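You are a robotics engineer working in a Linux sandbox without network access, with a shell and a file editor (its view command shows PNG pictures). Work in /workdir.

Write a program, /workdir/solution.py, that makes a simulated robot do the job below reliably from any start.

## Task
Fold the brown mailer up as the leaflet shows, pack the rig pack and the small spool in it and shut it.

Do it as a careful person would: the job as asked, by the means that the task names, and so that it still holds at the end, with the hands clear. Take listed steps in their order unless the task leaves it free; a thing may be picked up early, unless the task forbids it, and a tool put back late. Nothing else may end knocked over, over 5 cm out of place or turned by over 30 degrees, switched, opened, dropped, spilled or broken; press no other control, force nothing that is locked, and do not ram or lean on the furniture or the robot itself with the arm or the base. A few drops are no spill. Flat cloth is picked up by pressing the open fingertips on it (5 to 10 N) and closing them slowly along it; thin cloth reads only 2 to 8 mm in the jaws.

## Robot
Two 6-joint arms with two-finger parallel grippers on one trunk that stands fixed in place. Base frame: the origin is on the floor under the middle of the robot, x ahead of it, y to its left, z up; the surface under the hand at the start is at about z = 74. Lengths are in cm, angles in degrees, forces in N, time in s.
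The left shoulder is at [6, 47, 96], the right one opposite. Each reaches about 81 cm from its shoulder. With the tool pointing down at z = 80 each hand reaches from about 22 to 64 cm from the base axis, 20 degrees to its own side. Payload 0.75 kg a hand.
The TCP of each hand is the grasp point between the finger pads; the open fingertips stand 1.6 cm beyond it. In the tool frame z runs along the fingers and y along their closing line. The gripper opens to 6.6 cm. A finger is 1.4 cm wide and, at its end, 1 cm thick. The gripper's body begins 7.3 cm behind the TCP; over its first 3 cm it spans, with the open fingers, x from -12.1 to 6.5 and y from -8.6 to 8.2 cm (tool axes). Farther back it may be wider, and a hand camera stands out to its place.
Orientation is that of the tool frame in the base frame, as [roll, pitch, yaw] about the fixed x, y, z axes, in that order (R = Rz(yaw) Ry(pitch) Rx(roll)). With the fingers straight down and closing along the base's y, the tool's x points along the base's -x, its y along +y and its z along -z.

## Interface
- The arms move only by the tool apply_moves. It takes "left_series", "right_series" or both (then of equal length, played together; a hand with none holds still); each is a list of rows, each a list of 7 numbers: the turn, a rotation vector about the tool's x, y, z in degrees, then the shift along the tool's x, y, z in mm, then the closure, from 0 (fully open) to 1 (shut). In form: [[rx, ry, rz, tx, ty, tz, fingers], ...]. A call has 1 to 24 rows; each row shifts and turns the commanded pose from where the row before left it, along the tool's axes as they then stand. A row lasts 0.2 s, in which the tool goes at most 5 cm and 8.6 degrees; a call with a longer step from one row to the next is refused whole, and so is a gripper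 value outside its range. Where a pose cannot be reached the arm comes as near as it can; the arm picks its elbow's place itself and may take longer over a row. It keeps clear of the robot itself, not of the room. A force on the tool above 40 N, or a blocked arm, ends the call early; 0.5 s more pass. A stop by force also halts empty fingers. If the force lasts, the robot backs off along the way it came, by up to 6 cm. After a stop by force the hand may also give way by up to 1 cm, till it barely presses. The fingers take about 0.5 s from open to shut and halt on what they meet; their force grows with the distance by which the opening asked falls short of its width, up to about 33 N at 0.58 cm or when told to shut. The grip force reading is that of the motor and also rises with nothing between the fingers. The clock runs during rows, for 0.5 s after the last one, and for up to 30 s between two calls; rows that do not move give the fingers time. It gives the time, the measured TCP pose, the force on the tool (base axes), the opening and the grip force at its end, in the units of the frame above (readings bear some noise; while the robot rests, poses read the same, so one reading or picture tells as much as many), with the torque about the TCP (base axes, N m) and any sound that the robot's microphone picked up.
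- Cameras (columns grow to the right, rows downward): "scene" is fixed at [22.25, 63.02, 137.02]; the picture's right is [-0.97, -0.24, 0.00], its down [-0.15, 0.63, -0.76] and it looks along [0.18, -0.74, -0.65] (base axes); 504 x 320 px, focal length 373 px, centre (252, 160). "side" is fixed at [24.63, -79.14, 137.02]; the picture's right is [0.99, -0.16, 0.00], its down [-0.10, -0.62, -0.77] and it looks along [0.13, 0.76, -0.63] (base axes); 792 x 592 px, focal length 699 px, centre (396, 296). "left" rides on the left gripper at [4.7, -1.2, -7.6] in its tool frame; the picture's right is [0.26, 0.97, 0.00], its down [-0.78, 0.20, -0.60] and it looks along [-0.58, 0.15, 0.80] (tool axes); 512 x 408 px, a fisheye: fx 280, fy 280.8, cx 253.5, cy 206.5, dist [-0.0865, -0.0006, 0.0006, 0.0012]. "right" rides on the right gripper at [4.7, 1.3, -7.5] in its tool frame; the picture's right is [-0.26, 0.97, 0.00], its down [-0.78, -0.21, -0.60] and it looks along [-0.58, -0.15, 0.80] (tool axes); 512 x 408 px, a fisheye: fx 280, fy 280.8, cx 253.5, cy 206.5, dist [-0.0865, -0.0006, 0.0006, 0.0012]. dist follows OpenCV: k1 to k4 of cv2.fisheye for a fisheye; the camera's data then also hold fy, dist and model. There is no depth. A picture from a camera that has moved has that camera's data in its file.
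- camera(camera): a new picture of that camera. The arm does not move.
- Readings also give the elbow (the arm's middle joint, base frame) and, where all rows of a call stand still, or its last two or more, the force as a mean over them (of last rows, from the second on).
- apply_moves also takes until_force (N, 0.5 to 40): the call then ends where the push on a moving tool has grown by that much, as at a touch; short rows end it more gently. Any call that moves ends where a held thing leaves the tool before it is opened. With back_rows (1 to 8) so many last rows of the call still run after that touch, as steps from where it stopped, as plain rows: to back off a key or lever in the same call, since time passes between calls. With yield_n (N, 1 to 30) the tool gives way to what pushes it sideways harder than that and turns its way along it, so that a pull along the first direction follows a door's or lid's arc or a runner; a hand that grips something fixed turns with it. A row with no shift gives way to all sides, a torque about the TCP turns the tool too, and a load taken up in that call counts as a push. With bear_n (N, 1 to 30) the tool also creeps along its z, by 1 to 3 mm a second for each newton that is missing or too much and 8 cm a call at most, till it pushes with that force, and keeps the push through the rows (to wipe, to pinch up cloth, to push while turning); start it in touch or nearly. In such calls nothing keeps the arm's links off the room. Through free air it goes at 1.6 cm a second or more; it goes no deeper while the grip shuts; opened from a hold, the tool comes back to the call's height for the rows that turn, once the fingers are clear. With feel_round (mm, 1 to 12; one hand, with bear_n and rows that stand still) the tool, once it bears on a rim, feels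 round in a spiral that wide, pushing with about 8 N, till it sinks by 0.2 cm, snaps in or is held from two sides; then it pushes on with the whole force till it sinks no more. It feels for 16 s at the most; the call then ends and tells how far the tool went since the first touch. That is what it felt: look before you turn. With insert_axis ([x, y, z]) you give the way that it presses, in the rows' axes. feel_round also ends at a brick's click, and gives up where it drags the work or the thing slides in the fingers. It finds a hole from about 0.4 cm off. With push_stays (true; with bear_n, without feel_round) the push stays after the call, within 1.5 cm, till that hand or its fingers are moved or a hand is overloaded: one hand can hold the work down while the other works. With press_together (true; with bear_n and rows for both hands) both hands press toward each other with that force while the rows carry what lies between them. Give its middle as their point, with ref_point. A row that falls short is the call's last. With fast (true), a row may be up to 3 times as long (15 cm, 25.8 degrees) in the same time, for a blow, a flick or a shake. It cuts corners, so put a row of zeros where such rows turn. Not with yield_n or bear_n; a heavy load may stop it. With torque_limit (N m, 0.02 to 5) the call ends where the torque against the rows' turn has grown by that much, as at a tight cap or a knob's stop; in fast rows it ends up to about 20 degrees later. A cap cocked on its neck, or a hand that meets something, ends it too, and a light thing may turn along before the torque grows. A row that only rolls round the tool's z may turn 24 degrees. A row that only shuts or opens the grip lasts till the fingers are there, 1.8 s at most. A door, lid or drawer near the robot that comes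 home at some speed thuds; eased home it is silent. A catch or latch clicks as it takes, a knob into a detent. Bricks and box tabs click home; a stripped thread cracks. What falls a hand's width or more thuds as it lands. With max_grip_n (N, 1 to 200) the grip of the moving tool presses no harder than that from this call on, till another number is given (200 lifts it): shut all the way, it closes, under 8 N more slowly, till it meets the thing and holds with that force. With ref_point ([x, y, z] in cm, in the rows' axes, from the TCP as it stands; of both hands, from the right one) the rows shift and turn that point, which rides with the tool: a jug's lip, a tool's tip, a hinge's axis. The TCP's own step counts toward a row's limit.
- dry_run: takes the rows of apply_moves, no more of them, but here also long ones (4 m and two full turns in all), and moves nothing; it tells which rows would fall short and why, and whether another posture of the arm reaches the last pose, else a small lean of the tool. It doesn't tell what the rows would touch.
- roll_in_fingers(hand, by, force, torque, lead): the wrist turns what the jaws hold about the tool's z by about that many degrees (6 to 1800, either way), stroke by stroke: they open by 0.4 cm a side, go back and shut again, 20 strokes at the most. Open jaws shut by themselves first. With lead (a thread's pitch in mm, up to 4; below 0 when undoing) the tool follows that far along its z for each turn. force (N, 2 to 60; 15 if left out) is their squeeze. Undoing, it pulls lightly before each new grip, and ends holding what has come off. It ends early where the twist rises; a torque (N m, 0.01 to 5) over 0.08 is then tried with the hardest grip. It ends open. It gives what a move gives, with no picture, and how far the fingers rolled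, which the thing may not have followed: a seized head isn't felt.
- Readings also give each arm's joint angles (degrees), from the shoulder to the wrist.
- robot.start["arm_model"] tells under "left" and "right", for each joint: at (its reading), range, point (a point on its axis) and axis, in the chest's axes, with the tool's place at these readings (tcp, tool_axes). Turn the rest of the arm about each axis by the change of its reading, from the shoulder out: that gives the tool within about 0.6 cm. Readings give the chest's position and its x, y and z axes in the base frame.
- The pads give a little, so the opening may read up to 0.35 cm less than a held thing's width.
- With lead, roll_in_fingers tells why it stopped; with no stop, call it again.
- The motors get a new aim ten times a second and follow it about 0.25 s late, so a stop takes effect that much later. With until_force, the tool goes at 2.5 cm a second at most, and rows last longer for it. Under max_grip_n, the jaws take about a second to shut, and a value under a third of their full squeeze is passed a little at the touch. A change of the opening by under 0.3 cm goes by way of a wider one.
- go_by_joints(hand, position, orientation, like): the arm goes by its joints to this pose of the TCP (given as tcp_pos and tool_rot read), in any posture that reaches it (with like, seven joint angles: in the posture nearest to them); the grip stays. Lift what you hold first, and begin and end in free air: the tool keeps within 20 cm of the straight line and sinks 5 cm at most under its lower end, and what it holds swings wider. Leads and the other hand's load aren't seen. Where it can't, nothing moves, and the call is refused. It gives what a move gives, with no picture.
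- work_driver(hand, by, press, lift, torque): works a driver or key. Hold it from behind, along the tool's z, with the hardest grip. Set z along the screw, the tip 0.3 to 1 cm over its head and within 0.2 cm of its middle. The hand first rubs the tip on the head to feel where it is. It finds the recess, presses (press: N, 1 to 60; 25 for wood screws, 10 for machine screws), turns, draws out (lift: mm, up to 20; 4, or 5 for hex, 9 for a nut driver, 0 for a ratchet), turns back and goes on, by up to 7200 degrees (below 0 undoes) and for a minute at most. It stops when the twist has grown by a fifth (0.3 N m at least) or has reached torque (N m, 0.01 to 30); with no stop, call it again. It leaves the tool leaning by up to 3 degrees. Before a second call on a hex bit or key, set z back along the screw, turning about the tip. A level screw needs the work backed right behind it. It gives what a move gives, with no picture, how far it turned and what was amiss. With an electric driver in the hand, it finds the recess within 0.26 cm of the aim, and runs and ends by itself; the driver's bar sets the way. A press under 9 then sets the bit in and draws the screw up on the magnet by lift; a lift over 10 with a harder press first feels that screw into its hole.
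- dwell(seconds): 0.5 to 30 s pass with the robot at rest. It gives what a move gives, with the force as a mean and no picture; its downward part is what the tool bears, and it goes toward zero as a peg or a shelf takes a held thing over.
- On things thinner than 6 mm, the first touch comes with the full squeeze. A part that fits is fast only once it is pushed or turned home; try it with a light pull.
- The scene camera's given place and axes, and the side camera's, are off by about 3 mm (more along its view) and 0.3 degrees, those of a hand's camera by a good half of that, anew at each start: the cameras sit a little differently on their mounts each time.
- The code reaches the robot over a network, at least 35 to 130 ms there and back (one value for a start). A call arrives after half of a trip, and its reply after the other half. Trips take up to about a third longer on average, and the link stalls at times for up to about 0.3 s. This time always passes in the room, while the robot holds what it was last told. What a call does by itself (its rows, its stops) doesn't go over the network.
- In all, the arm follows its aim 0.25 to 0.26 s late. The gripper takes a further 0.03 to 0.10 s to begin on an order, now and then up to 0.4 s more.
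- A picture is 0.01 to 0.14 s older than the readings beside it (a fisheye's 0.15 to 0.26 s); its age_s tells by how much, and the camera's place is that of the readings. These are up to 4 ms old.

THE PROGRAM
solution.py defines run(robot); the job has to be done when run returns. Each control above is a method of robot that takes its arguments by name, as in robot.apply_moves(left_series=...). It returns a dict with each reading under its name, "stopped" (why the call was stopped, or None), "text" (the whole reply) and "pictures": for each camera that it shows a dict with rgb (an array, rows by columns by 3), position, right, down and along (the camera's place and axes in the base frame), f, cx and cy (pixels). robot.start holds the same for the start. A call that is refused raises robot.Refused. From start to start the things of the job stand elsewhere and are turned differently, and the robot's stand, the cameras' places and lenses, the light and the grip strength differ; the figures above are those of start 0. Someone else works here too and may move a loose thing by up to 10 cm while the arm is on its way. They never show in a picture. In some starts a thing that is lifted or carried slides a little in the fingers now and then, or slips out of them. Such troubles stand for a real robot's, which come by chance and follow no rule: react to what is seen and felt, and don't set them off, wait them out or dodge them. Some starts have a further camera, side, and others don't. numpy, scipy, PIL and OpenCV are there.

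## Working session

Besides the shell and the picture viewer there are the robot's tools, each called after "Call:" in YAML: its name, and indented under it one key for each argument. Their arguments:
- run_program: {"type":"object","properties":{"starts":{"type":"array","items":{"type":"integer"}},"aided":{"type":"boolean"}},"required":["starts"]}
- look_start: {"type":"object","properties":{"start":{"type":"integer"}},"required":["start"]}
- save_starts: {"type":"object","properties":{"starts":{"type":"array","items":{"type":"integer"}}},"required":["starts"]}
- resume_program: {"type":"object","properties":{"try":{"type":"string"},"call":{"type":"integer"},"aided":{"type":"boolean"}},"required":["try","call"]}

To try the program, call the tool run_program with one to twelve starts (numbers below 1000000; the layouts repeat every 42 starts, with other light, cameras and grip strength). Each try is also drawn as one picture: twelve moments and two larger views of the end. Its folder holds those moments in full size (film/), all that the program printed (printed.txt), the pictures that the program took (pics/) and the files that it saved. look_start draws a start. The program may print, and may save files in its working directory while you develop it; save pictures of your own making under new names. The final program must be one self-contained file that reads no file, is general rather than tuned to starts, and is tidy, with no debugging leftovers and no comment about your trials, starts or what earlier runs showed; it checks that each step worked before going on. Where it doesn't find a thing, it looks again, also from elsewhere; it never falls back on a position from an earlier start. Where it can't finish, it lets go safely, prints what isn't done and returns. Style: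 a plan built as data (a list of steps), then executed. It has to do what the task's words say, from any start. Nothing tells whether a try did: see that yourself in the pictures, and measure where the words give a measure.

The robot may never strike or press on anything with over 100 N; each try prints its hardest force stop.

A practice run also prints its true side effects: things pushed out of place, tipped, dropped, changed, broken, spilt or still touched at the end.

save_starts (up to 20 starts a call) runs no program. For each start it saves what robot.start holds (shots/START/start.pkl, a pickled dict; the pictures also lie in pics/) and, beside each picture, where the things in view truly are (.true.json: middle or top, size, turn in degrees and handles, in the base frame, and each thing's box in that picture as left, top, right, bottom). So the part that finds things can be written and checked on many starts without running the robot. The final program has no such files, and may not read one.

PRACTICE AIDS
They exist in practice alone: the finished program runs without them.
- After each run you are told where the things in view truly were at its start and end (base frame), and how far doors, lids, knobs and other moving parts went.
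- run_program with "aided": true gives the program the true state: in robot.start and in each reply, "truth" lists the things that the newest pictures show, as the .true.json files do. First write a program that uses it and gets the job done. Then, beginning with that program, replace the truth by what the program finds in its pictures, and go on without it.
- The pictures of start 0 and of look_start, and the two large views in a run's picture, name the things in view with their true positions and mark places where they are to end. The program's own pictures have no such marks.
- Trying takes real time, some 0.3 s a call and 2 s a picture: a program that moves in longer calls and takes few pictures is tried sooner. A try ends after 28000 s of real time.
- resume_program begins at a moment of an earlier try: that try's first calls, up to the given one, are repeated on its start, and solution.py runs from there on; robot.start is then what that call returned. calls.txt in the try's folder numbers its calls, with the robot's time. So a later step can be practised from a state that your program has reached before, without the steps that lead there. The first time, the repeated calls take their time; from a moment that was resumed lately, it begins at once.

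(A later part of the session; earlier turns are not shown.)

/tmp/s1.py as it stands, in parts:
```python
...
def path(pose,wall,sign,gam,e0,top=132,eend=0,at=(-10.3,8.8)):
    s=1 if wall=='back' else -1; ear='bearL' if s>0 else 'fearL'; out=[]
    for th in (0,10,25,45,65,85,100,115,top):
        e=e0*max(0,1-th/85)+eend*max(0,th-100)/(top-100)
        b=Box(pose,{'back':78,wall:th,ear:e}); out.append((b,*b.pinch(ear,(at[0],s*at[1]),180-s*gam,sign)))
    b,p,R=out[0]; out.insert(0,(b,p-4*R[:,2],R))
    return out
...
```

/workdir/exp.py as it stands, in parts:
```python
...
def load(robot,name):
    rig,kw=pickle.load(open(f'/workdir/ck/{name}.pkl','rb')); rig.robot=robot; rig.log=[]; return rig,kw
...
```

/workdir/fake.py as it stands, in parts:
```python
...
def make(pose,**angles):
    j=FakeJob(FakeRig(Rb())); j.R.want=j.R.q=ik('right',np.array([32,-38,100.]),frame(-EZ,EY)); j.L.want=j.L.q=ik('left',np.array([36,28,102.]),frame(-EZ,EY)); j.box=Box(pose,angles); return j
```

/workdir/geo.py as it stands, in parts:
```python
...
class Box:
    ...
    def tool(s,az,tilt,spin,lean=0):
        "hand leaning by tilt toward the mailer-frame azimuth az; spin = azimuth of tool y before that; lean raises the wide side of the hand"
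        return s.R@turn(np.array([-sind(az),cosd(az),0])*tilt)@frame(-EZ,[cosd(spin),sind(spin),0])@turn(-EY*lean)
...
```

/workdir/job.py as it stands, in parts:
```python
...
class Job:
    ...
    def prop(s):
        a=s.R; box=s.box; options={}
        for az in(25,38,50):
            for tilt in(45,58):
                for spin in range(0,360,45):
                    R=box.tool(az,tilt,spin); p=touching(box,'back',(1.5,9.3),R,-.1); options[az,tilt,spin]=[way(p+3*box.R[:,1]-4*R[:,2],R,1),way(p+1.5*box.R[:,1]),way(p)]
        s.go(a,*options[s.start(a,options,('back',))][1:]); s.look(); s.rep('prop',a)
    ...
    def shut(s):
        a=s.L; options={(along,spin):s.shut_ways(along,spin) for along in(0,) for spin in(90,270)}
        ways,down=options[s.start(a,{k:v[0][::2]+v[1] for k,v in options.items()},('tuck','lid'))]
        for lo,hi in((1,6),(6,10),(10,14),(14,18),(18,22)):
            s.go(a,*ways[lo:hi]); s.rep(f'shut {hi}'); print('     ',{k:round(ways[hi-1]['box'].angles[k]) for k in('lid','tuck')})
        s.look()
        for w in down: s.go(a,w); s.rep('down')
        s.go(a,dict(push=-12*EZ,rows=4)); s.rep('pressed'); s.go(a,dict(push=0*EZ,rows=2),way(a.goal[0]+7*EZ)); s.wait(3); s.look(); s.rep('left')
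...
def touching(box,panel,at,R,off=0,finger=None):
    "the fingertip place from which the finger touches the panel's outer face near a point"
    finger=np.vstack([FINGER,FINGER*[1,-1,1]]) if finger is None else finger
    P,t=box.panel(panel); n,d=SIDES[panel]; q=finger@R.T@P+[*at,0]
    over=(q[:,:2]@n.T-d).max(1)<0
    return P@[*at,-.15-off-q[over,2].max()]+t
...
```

```bash
cd /workdir; cat geo.py; cat exp.py; cat fake.py; cat solution.py; cat last.sh
```

```text
from core import *
def mirrored(points): return [(-x,y) for x,y in points[::-1]]
def both_sides(points): return points+mirrored(points)
PANELS={'base':both_sides([(8.83,-5.15),(8.83,5.15)]),'front':both_sides([(8.55,-10.95),(8.55,-5.15)]),'back':both_sides([(8.55,5.15),(8.55,10.95)]),
        'lid':both_sides([(7.85,10.95),(7.85,20.96)]),'tuck':both_sides([(7.3,20.96),(7.3,24),(7.0,25.1),(6.2,25.9),(5.1,26.2)])}
EAR=[(8.5,5.5),(13.1,5.5),(13.3,6),(13.3,9.2),(10.8,10.65),(8.5,10.8)]
for name,points in {'bear':EAR,'fear':[(x,-y) for x,y in EAR[::-1]],'outer':[(8.83,-5.3),(14.62,-5.3),(14.62,5.3),(8.83,5.3)],
        'top':[(14.62,-4.95),(15.31,-4.95),(15.31,4.95),(14.62,4.95)],'inner':[(15.31,-4.92),(20.95,-4.6),(20.95,4.6),(15.31,4.92)],
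        'wing':[(7.68,11.1),(9,11.55),(10.3,12.4),(11.5,13.7),(12.7,15.5),(12.7,18.65),(7.68,20.4)]}.items():
    PANELS[name+'R'],PANELS[name+'L']=points,mirrored(points)
PANELS={k:np.array(v,float) for k,v in PANELS.items()}
def sides(poly):
    t=np.roll(poly,-1,0)-poly; n=np.c_[t[:,1],-t[:,0]]/np.linalg.norm(t,axis=1)[:,None]
    return n,(n*poly).sum(1)
SIDES={k:sides(v) for k,v in PANELS.items()}
def shell(a,b,step=1.1):
    "points on the skin of the solid between two rectangles (x0, x1, y0, y1, z)"
    a,b=np.array(a,float),np.array(b,float); n=int(abs(b[4]-a[4])/step)+2; out=[]
    for i in range(n):
        x0,x1,y0,y1,z=a+(b-a)*i/(n-1)
        xs,ys=np.linspace(x0,x1,int((x1-x0)/step)+2),np.linspace(y0,y1,int((y1-y0)/step)+2)
        out+=[(x,y,z) for x in xs for y in ys if i in(0,n-1) or x in(xs[0],xs[-1]) or y in(ys[0],ys[-1])]
    return np.array(out)
BODY=np.vstack([shell((-2,2,-7.6,7.6,-9.4),(-2,2,-7.6,7.6,-11.6)),shell((-3,3,-2.6,2.6,-11.6),(-3,3,-2.6,2.6,-24),1.6),shell((3.5,6.3,-2.3,2.3,-9),(3.5,6.6,-2.3,2.3,-12)),
    shell((-10.9,-10.2,-2.3,2.3,-10),(-12.1,-6,-2.3,2.3,-12.2)),shell((-12.1,-3,-2.3,2.3,-12.6),(-7,-3,-2.3,2.3,-16.3),1.5)])
FINGER=np.vstack([shell((-.67,.67,0,.85,0),(-2.4,2.4,0,2.2,-6.3),.9),shell((-2.4,2.4,0,2.3,-7),(-2.2,2.2,0,2.5,-9))])
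def hand_points(p,R,grip,skip=-1):
    f=FINGER[FINGER[:,2]<-skip]+[0,3.3*(1-grip),0]
    return np.vstack([BODY,f,f*[1,-1,1]])@R.T+p
class Box:
    def __init__(s,pose,angles=None):
        s.pose=np.array(pose,float); s.angles=dict(angles or {}); yaw=turn(EZ*s.pose[2]); tip=s.angles.get('tip',0)
        s.R=yaw@turn(-EY*tip); s.up=s.R[:,2]; s.origin=np.array([*s.pose[:2],TABLE+s.angles.get('lift',0)])+(s.R-yaw)[:,0]*8.98*np.sign(tip)
    def at(s,x,y,z): return s.R@[x,y,z]+s.origin
    def local(s,p): return (p-s.origin)@s.R
    def folded(s,**angles): return Box(s.pose,{**s.angles,**angles})
    def panel(s,name):
        R,t=place(name,s.angles); return s.R@R,s.at(*t)
    def tool(s,az,tilt,spin,lean=0):
        "hand leaning by tilt toward the mailer-frame azimuth az; spin = azimuth of tool y before that; lean raises the wide side of the hand"
        return s.R@turn(np.array([-sind(az),cosd(az),0])*tilt)@frame(-EZ,[cosd(spin),sind(spin),0])@turn(-EY*lean)
    def gaps(s,points,ignore=()):
        out={}
        for name,(n,d) in SIDES.items():
            if name not in ignore:
                R,t=s.panel(name); q=(points-t)@R
                out[name]=np.hypot(np.maximum((q[:,:2]@n.T-d).max(1),0),np.maximum(abs(q[:,2])-.15,0)).min()
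        return out
    def pinch(s,panel,at,az,sign=1):
        "tool lying in the panel's plane, coming from the flat azimuth az"
        R,t=s.panel(panel); return R@[*at,0]+t,frame(-R@[cosd(az),sind(az),0],sign*R[:,2])
def gaps(box,p,R,grip,skip=-1,ignore=(),foot=99):
    P=hand_points(p,R,grip,skip); out=box.gaps(P,ignore)
    out['table']=(hand_points(p,R,grip) if skip<2 else P)[:,2].min()-TABLE; out['robot']=np.maximum(P[:,0]-18.5,P[:,2]-84).min(); out['leaflet']=(foot+.25*(P[:,2]-TABLE)-P[:,0]).min()
    return out
def worst(G):
    k=min(G,key=G.get); return round(float(G[k]),1),k
def joints(h,poses,flip=False):
    q=None; out=[]
    for p,R in poses:
        n=ik(h,p-TIP*R[:,2],R,q)
        if n is None: return None
        if q is None and flip: n=flipped(n)
        if q is not None: n=q+wrap(n-q)
        q=n; out.append(q)
    return np.array(out)
def margin(Q): return -99 if Q is None else min((Q-LO).min(),(HI-Q).min(),Q[:,2].min()-18)
from core import *
import os
class Box:
    def __init__(s,pose): s.pose=np.array(pose,float)
    @property
    def R(s): return turn(EZ*s.pose[2])
    def at(s,x,y,z): return s.R@[x,y,z]+[s.pose[0],s.pose[1],TABLE]
    def local(s,p): return s.R.T@(p-[s.pose[0],s.pose[1],TABLE])
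    def tool(s,az,tilt,spin):
        "hand leaning by tilt toward the mailer-frame azimuth az; spin = azimuth of tool y before the lean"
        R0=frame(-EZ,[cosd(spin),sind(spin),0])
        return s.R@turn(np.array([-sind(az),cosd(az),0])*tilt)@R0
def truth(rig):
    return {t['name']:t for t in rig.r.get('truth') or []}
def boxtruth(rig):
    m=truth(rig)['brown mailer']; return Box([*m['centre'][:2],m['yaw']])
def show(rig,a,box,tag=''):
    T=truth(rig); m=T.get('brown mailer')
    ang={''.join(w[0] for w in n[13:].split()):t['now'] for n,t in T.items() if 'now' in t and abs(t['now'])>0.9}
    print(tag,a.name[0],'want',box.local(a.goal[0]),'is',box.local(a.now[0]),'F',(box.R.T@rig.r[a.name+'_ft_force']).round(0),ang,(box.local(np.array(m['centre'])).round(1),round(m['yaw']-box.pose[2]),m['tilt']) if m else '')
def save(rig,name,**kw):
    pickle.dump((rig,kw),open(f'/workdir/ck/{name}.pkl','wb')); print('CHECKPOINT',name,'call',rig.calls)
def load(robot,name):
    rig,kw=pickle.load(open(f'/workdir/ck/{name}.pkl','rb')); rig.robot=robot; rig.log=[]; return rig,kw
def survey(rig,box):
    for a,o,sg in ((rig.L,rig.R,1),(rig.R,rig.L,-1)):
        az=180 if sg>0 else 0; shots=[]
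        rig.jump(o,[32,-sg*38,100],frame(-EZ,EY))
        for k,(x,y,z,daz,tilt,spin) in enumerate([(9,-4,16,0,15,180),(8,-4,9,0,40,180),(5,-6,14,50,30,150),(12,-2,11,-40,30,210),(10,-5,12,20,25,230),(12,-3,15,0,35,130)]):
            p,R=box.at(-sg*x,y,z),box.tool(az+sg*daz,tilt,spin)
            if k==0: rig.jump(a,p,R)
            else: rig.go(a,(p,R,0),free=True); show(rig,a,box)
            pic=rig.pic(a.name); c,n,cov=fit_flat(rig.camera_of(pic),box.pose,a.now[0]); shots.append((pic,c,cov))
            e=calibrate(rig,a,shots); print(n,e[-1])
        print(a.cal,'\n',e,'\n',a.edge)
def angs(rig):
    return {''.join(w[0] for w in n[13:].split()):t['now'] for n,t in truth(rig).items() if 'now' in t}
def resume(robot,name='s1',rise=2):
    "calibration from a checkpoint, commanded poses resynchronised"
    old,kw=pickle.load(open(f'/workdir/ck/{name}.pkl','rb')); rig=Rig(robot)
    for h,a in rig.arms.items():
        a.cal=old.arms[h].cal; a.grip=float(np.clip(1-robot.start[h+'_grip_width']/6.6,0,1))
    rig.take(dict(robot.start,stopped=None,text='time')); rig.calls=0
    for a in rig.arms.values():
        p,R=a.now; rig.jump(a,p+rise*EZ,R)
    return rig
G=lambda w:float(np.clip(1-w/6.6,0,1))
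def straddle(rig,a,box,hinge,az,reach,top,spin,rep,press=22,grip=11,rate=5.,c=.45):
    "hinge: point (X,Y); az: inward direction; reach: horizontal distance hinge-edge"
    n=box.R@[cosd(az),sind(az),0]; H=box.at(*hinge,0)
    def pose(th,w):
        Rt=box.tool(az,th,spin); u=n*cosd(th)-EZ*sind(th)
        if th>=0: return H+(c+.85)*n+.3*EZ-(w/2+.85)*u,Rt
        return H+c*n+max(.3,(w+.85)*sind(-th))*EZ-w/2*u,Rt
    def way(th,w,F,g,up=0,**k):
        p,Rt=pose(th,w); return dict(p=p+up*EZ,R=Rt,push=-F*EZ,grip=g,**k)
    w0=min(6.6,reach+c+.8)
    rig.go(a,way(-3,w0,0,G(w0),max(1.5,6.3-reach)),way(-3,w0,0,G(w0),.6),way(-2.5,w0,press,G(w0),rows=3)); rep('flat')
    w=reach+.15; g=G(w-1.1)
    rig.go(a,way(-2.5,w,press,g,rows=2),max_grip_n=grip); rep('squeeze')
    w=rig.r[a.name+'_grip_width']
    rig.go(a,*[way(th,w-.012*th,press,g) for th in np.arange(1,top+1,rate)]); rep('up')
    w-=.012*top
    rig.go(a,way(top,w,0,g,.3,rows=2),way(top-5,w,0,0,1),way(0,6.6,0,0,1.5)); rep('open')
NAMES={'fw':'front','bw':'back','l':'lid','tf':'tuck','lfe':'fearL','rfe':'fearR','lbe':'bearL','rbe':'bearR','llw':'wingL','rlw':'wingR','low':'outerL','row':'outerR','lwt':'topL','rwt':'topR','liw':'innerL','riw':'innerR'}
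class Seen:
    "newest true values"
    def __init__(s,rig): s.rig=rig; s.A={}; s.box=None
    def update(s):
        for k,v in angs(s.rig).items(): s.A[NAMES.get(k,k)]=v
        m=truth(s.rig).get('brown mailer')
        if m: s.box=Box([*m['centre'][:2],m['yaw']]); s.tilt=m['tilt']
        return s
    def look(s,*cams):
        for c in cams or ('side',): s.rig.pic(c); s.update()
        return s.box
    def rep(s,tag,a=None):
        s.update(); a=a or s.rig.L; b=s.box; r=s.rig.r
        print(tag,'%.0f'%r['time'],b.R.T@(a.now[0]-a.goal[0]),'w',r[a.name+'_grip_width'],r[a.name+'_finger_force'],(b.R.T@r[a.name+'_ft_force']).round(0),' '.join(f'{k}={v:.0f}' for k,v in s.A.items() if abs(v)>1.5),b.pose,s.tilt or '')
def pinch_pose(box,panel,angles,at,az,sign=1,off=0):
    "tool lying in the panel's plane, coming from the flat azimuth az"
    R,t=place(panel,angles); d=R@[cosd(az),sind(az),0]
    return box.at(*(R@[*at,off]+t)),box.R@frame(-d,sign*R[:,2])
def straddle2(rig,a,box,hinge,az,length,phi,top,spin,rep,press=22,grip=11,c=.5,end=90,back=15):
    "lift by the edge, then turn back while squeezing"
    n=box.R@[cosd(az),sind(az),0]; H=box.at(*hinge,0); reach=length*cosd(phi)
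    def pose(th,w):
        Rt=box.tool(az,th,spin); u=n*cosd(th)-EZ*sind(th)
        if th>=0: return H+(c+.85)*n+.3*EZ-(w/2+.85)*u,Rt
        return H+c*n+max(.3,(w+.85)*sind(-th))*EZ-w/2*u,Rt
    def way(th,w,F,g,up=0,**k):
        p,Rt=pose(th,w); return dict(p=p+up*EZ,R=Rt,push=-F*EZ,grip=g,**k)
    w0=min(6.6,reach+c+.8)
    rig.go(a,way(-3,w0,0,G(w0),max(1.5,6.3-reach)),way(-3,w0,0,G(w0),.6),way(-2.5,w0,press,G(w0),rows=3),max_grip_n=200); rep('flat')
    w=reach+c-.3; g=G(w-1.1)
    rig.go(a,way(-2.5,w,press,g,rows=2),max_grip_n=grip); rep('squeeze')
    w=rig.r[a.name+'_grip_width']
    rig.go(a,*[way(th,w-.012*th,press,g) for th in np.arange(1,top+1,5.)]); rep('up')
    W=lambda th,f:(c+.85)*cosd(th)-.85+length*cosd(f-th)
    f0=phi+top+12
    for lo,hi in((0,.5),(.5,1)):
        ws=[]
        for k in np.linspace(lo,hi,6)[1:]:
            th=top+(back-top)*min(1,k*1.3); w=W(th,f0+(end-f0)*k); ws.append(way(th,w,press,G(w-.9)))
        rig.go(a,*ws); rep('back')
    rig.take(rig.robot.dwell(seconds=2))
    rig.go(a,way(back,w,0,G(w-.9),.3,rows=2),way(5,w,0,G(5),.8),way(0,5,0,G(5),1.5),way(0,5,0,G(5),6),max_grip_n=200); rep('open')
"kinematic stand-in for quick offline checks of reach and room"
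from job import *
import pickle,job
class FakeRig(Rig):
    def take(s,r): pass
    def play(s,paths,free=False,**kw):
        for a,p in paths.items():
            a.want,a.grip,a.push=p[-1]; a.q=a.want.copy(); s.r[a.name+'_grip_width']=max(.2,6.6*(1-a.grip)+(1.1 if kw.get('max_grip_n')==11 else 0)); s.rows=getattr(s,'rows',0)+len(p)
        s.r['stopped']=None; return s.r
    def jumpq(s,a,q): a.want=q; a.q=q.copy(); print('   jump',a.name,q.round())
class Rb:
    start=pickle.load(open('/workdir/shots/0/start.pkl','rb'))
    def dwell(s,**k): pass
class FakeJob(Job):
    def look(s,*c): return s.box
    def rep(s,*a): pass
    def note(s,*a): pass
def make(pose,**angles):
    j=FakeJob(FakeRig(Rb())); j.R.want=j.R.q=ik('right',np.array([32,-38,100.]),frame(-EZ,EY)); j.L.want=j.L.q=ik('left',np.array([36,28,102.]),frame(-EZ,EY)); j.box=Box(pose,angles); return j
import sys; sys.path.insert(0,'/workdir')
from job import *
def run(robot):
    j=restore(robot,'flaps')
    try:
        j.look(); j.shown={}; j.rep('check'); j.prop(); j.shut()
    except Stuck as e: print('STUCK',e); j.look()
#!/bin/bash
d=$(ls -d /workdir/runs/* | tail -1); echo $d; grep -v '^\.\.\.\.' $d/printed.txt | cut -c1-${1:-220}
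```

```bash
cd /workdir; sed -n 1,200p job.py
```

```text
from geo import *
import exp
G=lambda w:float(np.clip(1-w/6.6,0,1))
def way(p,R=None,grip=None,**more): return dict(p=p,R=R,grip=grip,**more)
def arm_points(a,q,grip):
    "points on the hand and forearm"
    p,R=a.true(q); elbow=SH[a.name]+turn(EZ*SIGN[a.name]*q[0])@turn(EY*q[1])@[5.955,0,30]; wrist=p-21.6*R[:,2]
    return hand_points(p,R,grip)[::3],wrist+np.linspace(0,1,14)[:,None]*(elbow-wrist)
def apart(A,B):
    from scipy.spatial.distance import cdist
    return min(cdist(A[0],B[0]).min(),cdist(A[0],B[1]).min()-3.5,cdist(A[1],B[0]).min()-3.5,cdist(A[1],B[1]).min()-7)-1.5
def raised(a,q,lift):
    "the same wrist angles with the wrist higher, drawn in where the arm would be stretched"
    if lift==0: return q
    p,R=fk(a.name,q); w=p-19.97*R[:,2]-SH[a.name]+lift*EZ
    w[:2]*=min(1,np.sqrt(max(56**2-w[2]**2,400))/np.hypot(*w[:2]))
    return np.r_[ik(a.name,w+SH[a.name]+19.97*R[:,2],R)[:3],q[3:]]
class Stuck(Exception): pass
class Job:
    foot=62
    def __init__(s,rig):
        s.rig=rig; s.L,s.R=rig.L,rig.R; s.box=None
    def look(s,*cams):
        A=dict(s.box.angles) if s.box else {}
        for c in cams or('scene','side','left'):
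            s.rig.pic(c); s.note(A)
        return s.box
    def note(s,A=None):
        A=dict(s.box.angles) if A is None else A
        A.update({exp.NAMES.get(k,k):v for k,v in exp.angs(s.rig).items()}); m=exp.truth(s.rig).get('brown mailer')
        s.box=Box([*m['centre'][:2],m['yaw']] if m else s.box.pose,A)
        if m: s.tilt=m['tilt']; s.z=m['centre'][2]
    shown={}
    def rep(s,tag,a=None):
        s.note(); a=a or s.L; b=s.box; r=s.rig.r; new={k:v for k,v in b.angles.items() if abs(v-s.shown.get(k,0))>1.5}; s.shown={**s.shown,**new}
        print(tag,'%.0f'%r['time'],((a.now[0]-a.goal[0])@b.R).round(1),'w%.1f/%.0f'%(r[a.name+'_grip_width'],r[a.name+'_finger_force']),(r[a.name+'_ft_force']@b.R).round().astype(int),' '.join(f'{k}={v:.0f}' for k,v in new.items()),b.pose,f'TILT {s.tilt}' if s.tilt else '')
    def other(s,a):
        o=s.R if a is s.L else s.L
        return arm_points(o,o.want,o.grip)
    def room(s,a,q,grip,box,other,skip=-1,ignore=()):
        out=gaps(box,*a.true(q),grip,skip,ignore,s.foot); out['arm']=apart(arm_points(a,q,grip),other)
        return worst(out)
    def rate(s,a,ways,flip,ignore=()):
        "the first posture of a move and how much room the whole move leaves"
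        q=None; R=None; grip=a.grip; Q=[]; other=s.other(a); least=(9,'')
        for w in ways:
            p=p if w.get('p') is None else w['p']; R=R if w.get('R') is None else w['R']; grip=grip if w.get('grip') is None else w['grip']
            n=ik(a.name,p-a.cal[6:9]-TIP*R[:,2],R,None if q is None else q+a.cal[:6])
            if n is None: return (-9,'reach'),None
            n=(flipped(n) if q is None and flip else n)-a.cal[:6]
            q=n if q is None else q+wrap(n-q); Q.append((q,grip,w))
        J=np.array([q for q,_,_ in Q]); least=(round(min(margin(J)-2,abs(J[:,4]).min()-12)/5,1),'joints')
        if least[0]<=0: return (least[0]-5,'joints'),None
        for q,grip,w in Q: least=min(least,s.room(a,q,grip,w.get('box',s.box),other,w.get('skip',6.5),ignore))
        return least,J[0]
    def best(s,a,options,ignore=(),enough=1.5):
        found=[]
        for key,ways in options.items():
            for flip in(False,True):
                least,q=s.rate(a,ways,flip,ignore)
                found.append((min(least[0],enough)-(0 if q is None else abs(q-a.want)[3:].sum()/2000),least,key,flip,q))
        found.sort(key=lambda f:-f[0])
        if found[0][1][0]<.3: print([(float(f[1][0]),f[1][1],f[2],f[3]) for f in found if f[1][1]!='joints'][:5])
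        return found[0]
    def start(s,a,options,ignore=(),enough=1.5):
        "go to the beginning of the option that leaves most room"
        score,least,key,flip,q=s.best(a,options,ignore,enough); print('  choice',key,flip,least)
        if least[0]<0: raise Stuck('no room')
        s.travel(a,q,options[key][0].get('grip')); return key
    def travel(s,a,q,grip=None):
        grip=a.grip if grip is None else grip; other=s.other(a); found=[]
        room=lambda q,g:s.room(a,q,g,s.box,other)[0]
        ends=room(a.want,a.grip),room(q,grip)
        for up,down in((0,0),(4,4),(9,9),(15,15),(22,22),(30,30)):
            stops=[a.want,raised(a,a.want,up),raised(a,q,down),q]
            legs=[np.linspace(u,v,int(max(abs(v-u)*[2,2,2,1,1,1])/7)+2)[1:] for u,v in zip(stops,stops[1:])]
            path=np.vstack(legs); far=np.minimum(ends[0]-.3+np.abs(path-a.want).max(1)/10,ends[1]-.3+np.abs(path-q).max(1)/10)
            slack=min(room(x,min(grip,a.grip))-min(2,f) for x,f in zip(path,far)); found.append((slack,legs))
            if slack>=0: break
        slack,legs=max(found,key=lambda f:f[0])
        if slack<0: print('  tight travel',slack)
        if slack<-1.5: raise Stuck('no way')
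        rows=lambda leg,g:[(x,g,np.zeros(3)) for x in leg]
        if abs(np.vstack(legs)[:,4]).min()>15 and q[4]*a.want[4]>0:
            s.rig.play({a:rows(legs[0],a.grip)+rows(legs[1],grip)+rows(legs[2],grip)},max_grip_n=200)
        else:
            for leg in legs:
                if abs(leg[-1]-a.want).max()>.1: s.hop(a,leg[-1])
            s.rig.play({a:rows([q]*2,grip)},max_grip_n=200)
    def hop(s,a,q,depth=2):
        try: s.rig.jumpq(a,q)
        except s.rig.robot.Refused:
            print('  refused',a.want.round(),q.round())
            if not depth: raise Stuck('no way')
            s.hop(a,(a.want+q)/2,depth-1); s.hop(a,q,depth-1)
    def go(s,a,*ways,**kw):
        r=s.rig.go(a,*ways,**kw)
        if r['stopped']: raise Stuck(r['stopped'])
        return r
    def park(s,a): s.travel(a,a.solve(np.array([32,-SIGN[a.name]*30,96.]),frame(-EZ,EY)))
    def wait(s,t): s.rig.take(s.rig.robot.dwell(seconds=t))

    def straddle_ways(s,box,panel,along,spin,top,lean,width=None):
        hinge,az,length={'front':((along,-5.15),90,5.8),'bearL':((-8.5,along),0,4.8),'innerL':((-15.31,along),0,5.64),'innerR':((15.31,along),180,5.64)}[panel]
        angle=box.angles.get(panel,0); reach=length*cosd(angle)+.15*sind(angle); c=float(np.clip(6.15-reach,.45,.5+angle/25)); span=min(6.6,reach+c+.9)
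        n=box.R@[cosd(az),sind(az),0]; H=box.at(*hinge,0)
        def at(th,w,F,g,up=0,**k):
            u=n*cosd(th)-EZ*sind(th)
            p=H+(c+.85)*n+.3*EZ-(w/2+.85)*u if th>=0 else H+c*n+max(.3,(w+.85)*sind(-th))*EZ-w/2*u
            return way(p+(up+.67*abs(sind(lean)))*EZ,box.tool(az,th,az+spin,lean),g,push=-F*EZ,**k)
        w=reach+c-.3; g=G(w-1.1); width=width or w
        return ([at(-3,span,0,G(span),1.5+length*sind(angle)),at(-3,span,0,G(span),.6),at(-2.5,span,19,G(span),rows=3)],[at(-2.5,w,19,g,rows=2)],
                [at(th,width-.012*th,20,g) for th in np.arange(1,top+1,5.)],
                [at(top,width-.012*top,0,g,.3,rows=2),at(top-5,width-.012*top,0,0,1),at(0,6.6,0,0,1.5),at(0,6.6,0,0,6)])
    def ratchet(s,panel,alongs,goal,leans=(0,)):
        a=s.L
        for attempt in range(6):
            if s.box.angles.get(panel,0)>=goal: return
            key=s.start(a,{(x,spin,41,lean):sum(s.straddle_ways(s.box,panel,x,spin,41,lean),[]) for x in alongs for spin in(0,180) for lean in leans},(panel,))
            down,squeeze,_,_=s.straddle_ways(s.box,panel,*key); box=s.box
            try:
                s.go(a,*down); s.rep('down'); s.go(a,*squeeze,max_grip_n=11); s.rep('squeeze')
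                _,_,lift,leave=s.straddle_ways(box,panel,*key,s.rig.r['left_grip_width'])
                s.go(a,*lift); s.rep('up'); s.go(a,*leave)
            except Stuck: s.rig.jump(a,a.now[0]+6*EZ,a.now[1])
            s.look(); s.rep('left')
        raise Stuck('ratchet')
    def pinched(s,box,states,panel,at,edge,az,sign,slack=.9):
        """Ways to fork a panel of the box, to shut on it so that it turns to the first state, and to lead it through the other states."""
        first=states[0]; p,R=first.pinch(panel,at,az,sign); up=first.panel(panel)[0][:,2]
        tip=lambda b:b.pinch(panel,edge,az)[0]; depth=np.linalg.norm(np.subtract(edge,at)); shut=[]
        for b in [box]+between(box,first):
            w=depth*abs(np.tan(np.radians(first.angles[panel]-b.angles[panel])))
            shut.append(way(p+tip(b)-tip(first)+up*w/2,R,G(w+.3),box=b))
        w=(1-shut[0]['grip'])*6.6+2*slack; p=shut[0]['p']
        return ([way(p-(depth+2)*R[:,2],R,G(w)),way(p,R,G(w),skip=1.)],[dict(shut[0],rows=2)]+shut[1:]+[dict(grip=1,rows=2)],
                [way(*b.pinch(panel,at,az,sign),1,box=b) for b in states])
    def grasp(s,a,fork,shut):
        s.go(a,fork[1],free=True); s.rep('fork',a); s.go(a,*shut,max_grip_n=200); s.rep('shut',a)
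        if not .05<s.rig.r[a.name+'_grip_width']<1.4: raise Stuck('missed')
    def drag(s,pose,near=1.5,turned=4):
        "two pressing fingertips take the flat blank along, about two thirds as far as they go"
        a=s.L
        for attempt in range(8):
            box=s.box; off=np.array(pose)-box.pose
            if np.hypot(*off[:2])<near and abs(off[2])<turned: return
            goal=Box(box.pose+off*min(1,10/np.hypot(*off[:2]),20/max(abs(off[2]),1))); options={}
            for x in(-1,-5,3):
                for spin in(0,180):
                    p=box.at(x,0,.3); move=(goal.at(x,0,.3)-p)/.68; R=box.tool(0,0,spin); end=turn(EZ*(goal.pose[2]-box.pose[2])/.6)@R
                    options[x,spin]=[way(p+7*EZ,R,0),way(p+.8*EZ),way(p,push=-10*EZ,rows=2),way(p+move,end,step=1.5),way(p+move+.5*EZ,push=0*EZ),way(p+move+7*EZ)]
            s.go(a,*options[s.start(a,options)][1:]); s.look(); s.rep('dragged')
        raise Stuck('drag')
    def front(s,top=128):
        a=s.L; box=s.box; first=box.folded(front=box.angles['front']+20); over=box.folded(front=top); out=[first]+between(first,over)
        options={(x,sign):s.pinched(box,out+between(over,box.folded(front=75)),'front',(x,-8.6),(x,-10.95),270,sign) for x in(5.5,0,-5.5) for sign in(1,-1)}
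        fork,shut,lead=options[s.start(a,{k:v[0]+v[2][::3] for k,v in options.items()},('front',))]
        s.grasp(a,fork,shut); s.go(a,*lead[:len(out)]); s.wait(2); s.rep('over'); s.go(a,*lead[len(out):]); s.release(a); s.look(); s.rep('left')
    def back_ways(s,pose,ear,x,gam,sign,top=136,bent=-17):
        box=s.box; far=[39,np.clip(box.pose[1],17,22),-67]
        first=box.folded(bearL=max(ear,box.angles['bearL'])); up=Box(far,box.angles).folded(back=95,bearL=0); over=up.folded(back=top,bearL=bent); rest=up.folded(back=80,bearL=0)
        out=[first]+between(first,up)+between(up,over); home=between(over,up)+between(up,rest)+between(rest,Box(pose,rest.angles))
        fork,shut,lead=s.pinched(box,out+home,'bearL',(x,8.6),(-13.1,8.6),180-gam,sign,.7)
        return fork,shut,lead[:len(out)],lead[len(out):]
    def back(s,pose):
        a=s.L; options={(ear,x,gam,sign):s.back_ways(pose,ear,x,gam,sign) for ear in(58,) for x in(-10.9,) for gam in(22,28,36) for sign in(1,-1)}
        fork,shut,out,home=options[s.start(a,{k:v[0]+v[2][::3]+v[2][-1:]+v[3][-1:] for k,v in options.items()},('bearL',))]
        s.grasp(a,fork,shut); s.go(a,*out); s.wait(3.5); s.look(); s.rep('over')
        s.go(a,*home); s.release(a); s.look(); s.rep('left')
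    def release(s,a,back=5,gap=2.8):
        s.go(a,dict(grip=G(gap),rows=2)); p,R=a.goal; s.go(a,way(p-back*R[:,2]))
    def hold(s,side):
        "the right hand pinches the front wall, at the end away from the side that is folded, and presses it down"
        a=s.R; box=s.box; sx=SIDE[side]; options={}
        for tilt in(40,30,50):
            for sign in(1,-1):
                at=np.array([-sx*5.6,-8.9]); az=270-sx*tilt; edge=at+2.05/cosd(tilt)*np.array([cosd(az),sind(az)])
                options[tilt,sign]=s.pinched(box,[box]+between(box,box.folded(front=92)),'front',at,edge,az,sign,1.3)
        fork,shut,lead=options[s.start(a,{k:v[0]+v[2][-1:] for k,v in options.items()},('front','fearL','fearR'))]
        s.grasp(a,fork,shut); s.go(a,*lead,dict(push=-10*EZ,rows=2)); s.look(); s.rep('hold',a)
    def hold_back(s):
        "the right hand pinches the back wall from its right end, sets it upright and presses it down"
        a=s.R; box=s.box; options={}
        for slope in(26,30,36,44):
            for sign in(1,-1):
                at=np.array([7.2,8.6]); edge=at+6/cosd(slope)*np.array([cosd(slope),sind(slope)])
                options[slope,sign]=s.pinched(box,[box]+between(box,box.folded(back=90)),'back',at,edge,slope,sign,1.5)
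        fork,shut,lead=options[s.start(a,{k:v[0]+v[2][-1:] for k,v in options.items()},('back','bearR','lid','wingR'))]
        s.grasp(a,fork,shut); s.go(a,*lead,dict(push=-16*EZ,rows=2)); s.look(); s.rep('hold',a)
    def let_go(s):
        s.go(s.R,dict(push=0*EZ,rows=2)); s.release(s.R,7)
    def push_ways(s,panel,point,top,hand,rest,force=lambda e:0):
        "the closed fingertips push a panel over to the angle top and let it come back; hand(angle) is the tool's orientation"
        def at(angle,off=0):
            b=s.box.folded(**{panel:angle}); R=hand(angle)
            p=touching(b,panel,point,R,off); p[2]=max(p[2],TABLE+drop(R)+.3)
            return way(p,R,1,box=b,push=unit(b.panel(panel)[0][:,2]-EZ)*force(angle))
        begin=s.box.angles.get(panel,0); first,last=at(begin,1.2),at(rest,1)
        return ([way(first['p']-6*first['R'][:,2],first['R'],1),first]+[at(e) for e in np.linspace(begin,top,14)],
                [at(e) for e in np.linspace(top,rest+8,6)]+[last,way(last['p']-6*last['R'][:,2])])
```

```bash
cd /workdir; sed -n 200,400p job.py; cat /tmp/t5.py
```

```text
                [at(e) for e in np.linspace(top,rest+8,6)]+[last,way(last['p']-6*last['R'][:,2])])
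    def push(s,panel,options,seconds=3,a=None):
        a=a or s.L; push,back=options[s.start(a,{k:v[0]+v[1][-1:] for k,v in options.items()},(panel,))]
        s.go(a,*push[1:]); s.wait(seconds); s.rep('over',a); s.go(a,*back); s.look(a.name); s.rep('left',a)
    def press(s):
        a=s.R; box=s.box; options={}
        for tilt in(15,28,40):
            for spin in(90,270):
                R=box.tool(0,tilt,spin); p=box.at(17.5,0,.3+drop(R,0)); options[tilt,spin]=[way(p+6*EZ,R,0),way(p+.8*EZ),way(p,push=-18*EZ,rows=3)]
        s.go(a,*options[s.start(a,options)][1:]); s.rep('pressed',a)
    def front_ways(s,along,spin,top,rest):
        box=s.box; inward=box.R[:,1]
        def at(angle,off=0):
            b=box.folded(front=angle); P,o=b.panel('front'); tilt=np.interp(angle,(40,80),(4,10)); R=box.tool(270,tilt,spin)
            p=behind(P@[along,-10.95,-.15]+o,inward,max(angle,77-tilt),1.4,R,0,off)
            return way(p,R,1,box=b,push=unit(P[:,2]-EZ)*np.interp(angle,(132,150),(0,20)))
        begin=box.angles['front']; first,last=at(begin,1.3),at(rest,1)
        return ([way(first['p']+5*EZ,first['R'],1),first]+[at(e) for e in np.linspace(begin,top,int((top-begin)/8)+2)],
                [at(e) for e in np.linspace(top,rest+4,int((top-rest)/10)+2)]+[last,way(last['p']+6*EZ)])
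    def crease(s,top=157):
        s.press(); s.push('front',{spin:s.front_ways(3,spin,top,88) for spin in range(0,360,30)},6)
        s.go(s.R,dict(push=0*EZ,rows=2),way(s.R.goal[0]+8*EZ)); s.park(s.R)
    def lid_ways(s,az,spin,top):
        box=s.box
        def at(angle,off=0):
            b=box.folded(lid=angle); P,o=b.panel('tuck'); R=box.tool(az,20,spin)
            return way(behind(P@[-2,26.2,.15]+o,box.R[:,1],180-b.angles['back']-angle,2.6,R,0,off),R,1,box=b)
        first,last=at(0,2),at(top*.45,1.5)
        return ([way(first['p']+4*EZ,first['R'],1),first]+[at(e) for e in np.linspace(0,top,9)],[at(e) for e in np.linspace(top,top*.5,4)]+[last,way(last['p']+4*EZ)])
    def recline(s,top=-70):
        s.push('tuck',{(az,spin):s.lid_ways(az,spin,top) for az in(270,235) for spin in range(0,360,30)},2)
    def nudge(s,top=97):
        s.push('front',{spin:s.front_ways(-3.5,spin,top,82) for spin in range(0,360,30)},1)
    def carry(s,pose):
        a=s.L; box=s.box; first=box.folded(bearL=box.angles['bearL']+15); up=box.folded(bearL=88); there=Box(pose,up.angles)
        states=[first]+between(first,up)+between(up,there)+between(there,there.folded(bearL=52))
        options={(az,sign):s.pinched(box,states,'bearL',(-11.1,7.7),np.array([-11.1,7.7])+2.2*np.array([cosd(az),sind(az)])/abs(cosd(az)),az,sign) for az in(180,200,160) for sign in(1,-1)}
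        fork,shut,lead=options[s.start(a,{k:v[0]+v[2][::3]+v[2][-1:] for k,v in options.items()},('bearL',))]
        s.grasp(a,fork,shut); s.go(a,*lead); s.release(a); s.look(); s.rep('carried')
    def ear(s,ear,top=152):
        sx=SIDE[ear[-1]]; sy=1 if ear[0]=='b' else -1; mirror=lambda az:az if sx<0 else 180-az; options={}
        for lean in((180,15),(180,35),(215,25),(215,40),(250,25)):
            for spin in range(0,360,30):
                def hand(e):
                    k=np.clip((e-15)/55,0,1) if sy>0 else 1
                    return s.box.tool(mirror(180+(lean[0]-180)*k),48+(lean[1]-48)*k,spin)
                options[lean,spin]=s.push_ways(ear,(sx*11.9,sy*6.6),top,hand,80)
        s.push(ear,options,a=s.L if sx<0 else s.R)
    def wall_grip(s,box,side,along,spin,lean,w=1.,z=1.):
        sx=SIDE[side]; return box.at(sx*(8.98-w/2),along,z),box.tool(0,0,spin,lean)
    def side_ways(s,side,along,spin,lean,boxes,depth=1.7):
        """boxes: the box at the scoop and once the outer wall is up"""
        sx=SIDE[side]; ways=[]; outer,top,inner=[s.box.angles.get(n+side,0) for n in('outer','top','inner')]
        keys=np.array([[-10 if sx>0 else 9,top,inner,42,0],[25,top+3,inner+3,36,0],[50,top+8,inner+8,20,0],[85,top+18,inner+18,12,2.5],[90,45,45,12,5.6],[90,55,55,9,5.2],[90,68,67,3,4.]])
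        level=[boxes[0]]+between(*boxes,8)
        for i,t in enumerate(np.arange(0,len(keys)-.9,.25)):
            outer,top,inner,tilt,w=[np.interp(t,range(len(keys)),k) for k in keys.T]; box=level[np.clip(i-4,0,8)]; inward=-sx*box.R[:,0]
            b=box.folded(**{'outer'+side:outer,'top'+side:top,'inner'+side:inner}); P,o=b.panel('inner'+side)
            R=box.tool(90-90*sx,tilt+box.angles.get('tip',0),spin,lean*np.clip(t-1.4,0,1)); across=R[:,1]*np.sign(R[:,1]@inward)
            slope=max(outer+top+inner,80-tilt-box.angles.get('tip',0)); corners=[across*(w/2+k)+R[:,0]*x for k in(0,.85) for x in(-.67,.67)]
            touch=P@[sx*20.95,along,-.15]+o-depth*(box.up*sind(slope)-inward*cosd(slope)); n=inward*sind(slope)+box.up*cosd(slope)
            corner=max(corners,key=lambda c:c@n); corner=corner-(corner@box.R[:,1])*box.R[:,1]
            p=touch-corner; p[2]=max(p[2],TABLE+.9); ways.append(way(p,R,G(w),box=b,under=box))
        first=ways[0]['p']+3.5*sx*boxes[0].R[:,0]
        return [way(first+5*EZ,ways[0]['R'],1),way(first)]+ways+[way(*s.wall_grip(box,side,along,spin,lean,3.8),G(3.8),box=b,under=box,rows=3)]
    def take_wall(s):
        a=s.L; box=s.box; options={}
        for along,lean in((-.4,8),(-1,14),(-1,0)):
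            p,R=s.wall_grip(box,'L',along,180,lean); options[along,180,lean]=[way(p+7.5*EZ,R,G(3.4)),way(p,R,G(3.4))]
        s.held=s.start(a,options,('outerL','topL','innerL','fearL','bearL')); s.go(a,options[s.held][1]); s.go(a,dict(grip=1,rows=4),max_grip_n=200); s.rep('took')
    def shift(s,*boxes):
        states=sum((between(u,v) for u,v in zip((s.box,)+boxes,boxes)),[])
        s.go(s.L,*[way(*s.wall_grip(b,'L',*s.held),1) for b in states]); s.box=boxes[-1]; s.look('left'); s.rep('shifted')
    def second(s,pose):
        a=s.R; boxes=s.box,Box(pose,s.box.angles).folded(tip=0)
        options={(along,spin,lean):s.side_ways('R',along,spin,lean,boxes) for along in(-.4,-1.1) for spin in(180,0) for lean in(0,8,14,20,-10,-20)}
        key=s.start(a,{k:v[::2]+v[-1:] for k,v in options.items()},('outerR','topR','innerR')); ways=options[key]
        s.go(a,*ways[1:3]); s.rep('under',a)
        for lo,hi in((3,11),(11,19)):
            s.rig.play({a:s.rig.line(a,[dict(w,step=9) for w in ways[lo:hi]],ang=20),s.L:s.rig.line(s.L,[way(*s.wall_grip(w['under'],'L',*s.held),1,step=9) for w in ways[lo:hi]],ang=20)})
            s.box=ways[lo:hi][-1]['under']; s.look('right'); s.rep(f'side {hi}',a)
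        p,R=s.L.goal; s.go(s.L,dict(grip=G(3),rows=3),way(p-6.5*R[:,2]),way(p-8*R[:,2]-7*s.box.R[:,0])); s.rep('free',a)
        s.go(a,*ways[19:]); s.look('right'); s.rep('low',a)
        s.rock(a,'R',key)
        s.seat(a,'R',key)
    def seat(s,a,side,key):
        p,R=s.wall_grip(s.box,side,*key,1.05,6.15)
        s.go(a,way(p+2*EZ,R,1),way(p+.5*EZ,R,1),way(p,push=-28*EZ,rows=4),dict(rows=3)); s.rep('seated',a); s.go(a,way(p+.3*EZ,push=0*EZ,rows=2),way(p+5*EZ)); s.look(); s.rep('left',a)
    def rock(s,a,side,key):
        box=s.box; along,spin,lean=key; p,R=s.wall_grip(box,side,*key); inward=box.tool(90+90*SIDE[side],8,spin,lean)
        s.go(a,way(p,R,1,rows=2),dict(rows=2),max_grip_n=200); s.rep('squeeze',a)
        s.go(a,way(p,inward,push=-5*EZ,rows=3),way(p,R,rows=2),way(p,inward,rows=3),way(p,R,push=0*EZ,rows=2)); s.rep('rocked',a)
        s.go(a,dict(grip=G(3),rows=3),way(p+7.5*EZ)); s.look(a.name)
    def hold_lid(s,angle=-8):
        a=s.R; box=s.box.folded(wingR=0); options={}
        for slope in(10,22,34):
            for sign in(1,-1):
                at=np.array([5.6,15.5]); edge=at+7.1/cosd(slope)*np.array([cosd(slope),sind(slope)])
                options[slope,sign]=s.pinched(box,[box]+between(box,box.folded(lid=angle)),'lid',at,edge,slope,sign,2)
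        fork,shut,lead=options[s.start(a,{k:v[0]+v[2][-1:] for k,v in options.items()},('lid','wingR','tuck'))]
        s.grasp(a,fork,shut); s.go(a,*lead,dict(push=-6*EZ,rows=2)); s.look(); s.rep('hold',a)
    def wing(s,side,top=156):
        sx=SIDE[side]; options={}
        for az in(0,-20,20):
            for tilt in(50,65,80):
                for spin in(0,90,180,270):
                    R=s.box.tool(90-sx*(90+az),tilt,spin); options[az,tilt,spin]=s.push_ways('wing'+side,(sx*11.3,16.4),top,lambda e:R,85)
        s.push('wing'+side,options,a=s.L if sx<0 else s.R)
    def tuck(s,top=118):
        options={}
        for az,tilt in((180,35),(180,55),(150,35)):
            for spin in range(0,360,45):
                R=s.box.tool(az,tilt,spin); options[az,tilt,spin]=s.push_ways('tuck',(-4,24.4),top,lambda e:R,62)
        s.push('tuck',options,2)
    def hold_tuck(s):
        a=s.L; box=s.box; options={}
        for az in(90,115,135):
            for sign in(1,-1):
                at=np.array([-2,23.]); edge=at+3.2/sind(az)*np.array([cosd(az),sind(az)])
                options[az,sign]=s.pinched(box,[box],'tuck',at,edge,az,sign,1.3)
        fork,shut,lead=options[s.start(a,{k:v[0]+v[2][-1:] for k,v in options.items()},('tuck',))]
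        s.grasp(a,fork,shut); s.go(a,*lead,dict(push=-12*EZ,rows=2)); s.look(); s.rep('hold',a)
    def prop(s):
        a=s.R; box=s.box; options={}
        for az in(25,38,50):
            for tilt in(45,58):
                for spin in range(0,360,45):
                    R=box.tool(az,tilt,spin); p=touching(box,'back',(1.5,9.3),R,-.1); options[az,tilt,spin]=[way(p+3*box.R[:,1]-4*R[:,2],R,1),way(p+1.5*box.R[:,1]),way(p)]
        s.go(a,*options[s.start(a,options,('back',))][1:]); s.look(); s.rep('prop',a)
    def shut_ways(s,along,spin):
        box=s.box; ways=[]; ahead=-box.R[:,1]; lid,tuck=box.angles['lid'],box.angles['tuck']
        keys=np.array([[lid,tuck,0],[15,80,0],[30,93,0],[42,105,8],[52,112,16],[63,112,22]])
        for t in np.arange(0,len(keys)-.9,.25):
            lid,tuck,tilt=[np.interp(t,range(len(keys)),k) for k in keys.T]; b=box.folded(lid=lid,tuck=tuck); R=box.tool(270,tilt,spin); across=R[:,1]*np.sign(R[:,1]@ahead)
            P,o=b.panel('tuck'); B=P@[along,24.3,-.15]+o; P,o=b.panel('lid'); corner=P@[along,21.1,-.15]+o
            w=min(6.6,max((B-corner)@across,((B-corner)@P[:,2])/(across@P[:,2]))+np.interp(lid,(0,35),(1.2,0)))
            ways.append(way(B-w/2*across,R,G(w),box=b))
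        A=P.T@(B-w*across-o); R=box.tool(270,0,spin); down=[]
        for lid in(68,75,82,90):
            b=box.folded(lid=lid,tuck=90); P,o=b.panel('lid'); down.append(way(P@A+o+ahead*3,box.tool(270,np.interp(lid,(63,80),(22,0)),spin),G(6),box=b))
        return [way(ways[0]['p']+5*EZ,ways[0]['R'],ways[0]['grip'])]+ways,down
    def shut(s):
        a=s.L; options={(along,spin):s.shut_ways(along,spin) for along in(0,) for spin in(90,270)}
        ways,down=options[s.start(a,{k:v[0][::2]+v[1] for k,v in options.items()},('tuck','lid'))]
        for lo,hi in((1,6),(6,10),(10,14),(14,18),(18,22)):
            s.go(a,*ways[lo:hi]); s.rep(f'shut {hi}'); print('     ',{k:round(ways[hi-1]['box'].angles[k]) for k in('lid','tuck')})
        s.look()
        for w in down: s.go(a,w); s.rep('down')
        s.go(a,dict(push=-12*EZ,rows=4)); s.rep('pressed'); s.go(a,dict(push=0*EZ,rows=2),way(a.goal[0]+7*EZ)); s.wait(3); s.look(); s.rep('left')
SIDE={'L':-1,'R':1}
def touching(box,panel,at,R,off=0,finger=None):
    "the fingertip place from which the finger touches the panel's outer face near a point"
    finger=np.vstack([FINGER,FINGER*[1,-1,1]]) if finger is None else finger
    P,t=box.panel(panel); n,d=SIDES[panel]; q=finger@R.T@P+[*at,0]
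    over=(q[:,:2]@n.T-d).max(1)<0
    return P@[*at,-.15-off-q[over,2].max()]+t
def behind(edge,inward,slope,depth,R,width,off=0):
    "the hand's place at which a fingertip touches a plane from behind, at some depth below the plane's upper edge"
    n=inward*sind(slope)+EZ*cosd(slope); along=np.cross(inward,EZ); across=R[:,1]*np.sign(R[:,1]@inward+1e-9)
    corner=max([across*k+R[:,0]*x for k in(width/2+.85,width/2 if width else -.85) for x in(-.67,.67)],key=lambda c:c@n)
    return edge-depth*(EZ*sind(slope)-inward*cosd(slope))-off*n-corner+(corner@along)*along
def between(a,b,n=None):
    "states from box a to box b"
    keys=set(a.angles)|set(b.angles); d={k:b.angles.get(k,0)-a.angles.get(k,0) for k in keys}; move=b.pose-a.pose
    n=n or int(max([np.hypot(*move[:2])/1.5,abs(move[2])/4]+[abs(v)/5 for v in d.values()]))+1
    return [Box(a.pose+move*i/n,{k:a.angles.get(k,0)+d[k]*i/n for k in keys}) for i in range(1,n+1)]
def resume(robot,name='s13'):
    j=Job(exp.resume(robot,name)); j.look(); j.shown=dict(j.box.angles); return j

def fresh(robot,name='s1'):
    import pickle
    old,_=pickle.load(open(f'/workdir/ck/{name}.pkl','rb')); rig=Rig(robot)
    for h,a in rig.arms.items(): a.cal=old.arms[h].cal
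    j=Job(rig); j.look(); j.shown=dict(j.box.angles); rig.jump(rig.R,[32,-38,100],frame(-EZ,EY)); return j

def resume_held(robot):
    import pickle
    old,_=pickle.load(open('/workdir/ck/s13.pkl','rb')); rig=Rig(robot)
    for h,a in rig.arms.items():
        a.cal=old.arms[h].cal; a.grip=float(np.clip(1-robot.start[h+'_grip_width']/6.6,0,1))
    rig.take(dict(robot.start,stopped=None,text='time')); rig.calls=0; rig.R.grip=1
    p,R=rig.L.now; rig.jump(rig.L,p+2*EZ,R); p,R=rig.R.now; rig.jump(rig.R,p+.3*EZ,R); rig.go(rig.R,way(p,R,1,push=-16*EZ,rows=2))
    j=Job(rig); j.look(); j.shown={}; j.rep('resumed'); return j

def mark(j,name):
    import pickle
    pickle.dump(j,open(f'/workdir/ck/{name}.pkl','wb')); print('MARK',name,j.rig.calls)
def restore(robot,name):
    import pickle
    j=pickle.load(open(f'/workdir/ck/{name}.pkl','rb')); j.rig.robot=robot; j.rig.log=[]; return j
import sys; sys.path.insert(0,'/workdir')
from fake import *
for pose in((30,12,-86),(31,11,-100),(33,12,-110),(33,14,-120),(36,14,-120),(33,8,-90)):
    j=make(pose,front=88,back=89,lid=-14,fearL=90,bearL=90,outerL=90,topL=90,innerL=90,fearR=90,bearR=90,outerR=90,topR=90,innerR=90,wingR=95,wingL=91,tuck=56); box=j.box
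    for x in(1.5,4.5):
        options={}
        for az in(15,22,30,45):
            for tilt in(35,45,58):
                for spin in range(0,360,45):
                    R=box.tool(az,tilt,spin); p=touching(box,'back',(x,9.3),R,-.1); options[az,tilt,spin]=[way(p+2*box.R[:,1]-4*R[:,2],R,1),way(p)]
        f=j.best(j.R,options,('back',)); print(pose,x,f[1:4])
```

```bash
cd /workdir; python - <<'E'
import re
s=open('job.py').read()
s=s.replace("""        for az in(25,38,50):
            for tilt in(45,58):
                for spin in range(0,360,45):
                    R=box.tool(az,tilt,spin); p=touching(box,'back',(1.5,9.3),R,-.1)""","""        for az in(15,30,45):
            for tilt in(58,):
                for spin in range(0,360,45):
                    R=box.tool(az,tilt,spin); p=touching(box,'back',(4.5,9.3),R,-.1)""")
s=s.replace("for along in(0,) for spin in(90,270)}\n        ways,down","for along in(3,) for spin in(90,270)}\n        ways,down")
open('job.py','w').write(s)
E
cat > /tmp/t6.py <<'E'
import sys; sys.path.insert(0,'/workdir')
from fake import *
import pickle
o=pickle.load(open('/workdir/ck/flaps.pkl','rb')); print(o.box.pose,o.box.angles)
j=make(o.box.pose,**o.box.angles)
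for h in 'LR':
    getattr(j,h).want=getattr(o,h).want; getattr(j,h).q=getattr(o,h).q; getattr(j,h).cal=getattr(o,h).cal; getattr(j,h).grip=getattr(o,h).grip
j.wait=lambda t:None
j.prop(); j.shut()
E
time python /tmp/t6.py
```

```text
[ 30.1  11.8 -86. ] {'wingL': 90.5, 'outerR': 89.5, 'bearR': 89.5, 'front': 88.4, 'back': 91.3, 'tuck': 55.8, 'bearL': 89.4, 'wingR': 95.5, 'outerL': 89.5, 'tip': 0.0, 'topL': 90.2, 'fearR': 89.4, 'innerL': 89.1, 'lid': -15.4, 'topR': 94.7, 'innerR': 84.5, 'fearL': 89.4}
  choice (15, 58, 270) False (1.2, 'lid')
  choice (3, 90) False (1.2, 'arm')
   jump left [ 64. -12. 134.  93. -27.  46.]
   jump left [ 48.  28.  56.   5.  90. -34.]
   jump left [ 48.  28.  64.   5.  90. -34.]
      {'lid': 15, 'tuck': 80}
      {'lid': 30, 'tuck': 93}
      {'lid': 42, 'tuck': 105}
      {'lid': 52, 'tuck': 112}
      {'lid': 63, 'tuck': 112}
real	0m1.714s
user	0m1.609s
sys	0m0.131s
```

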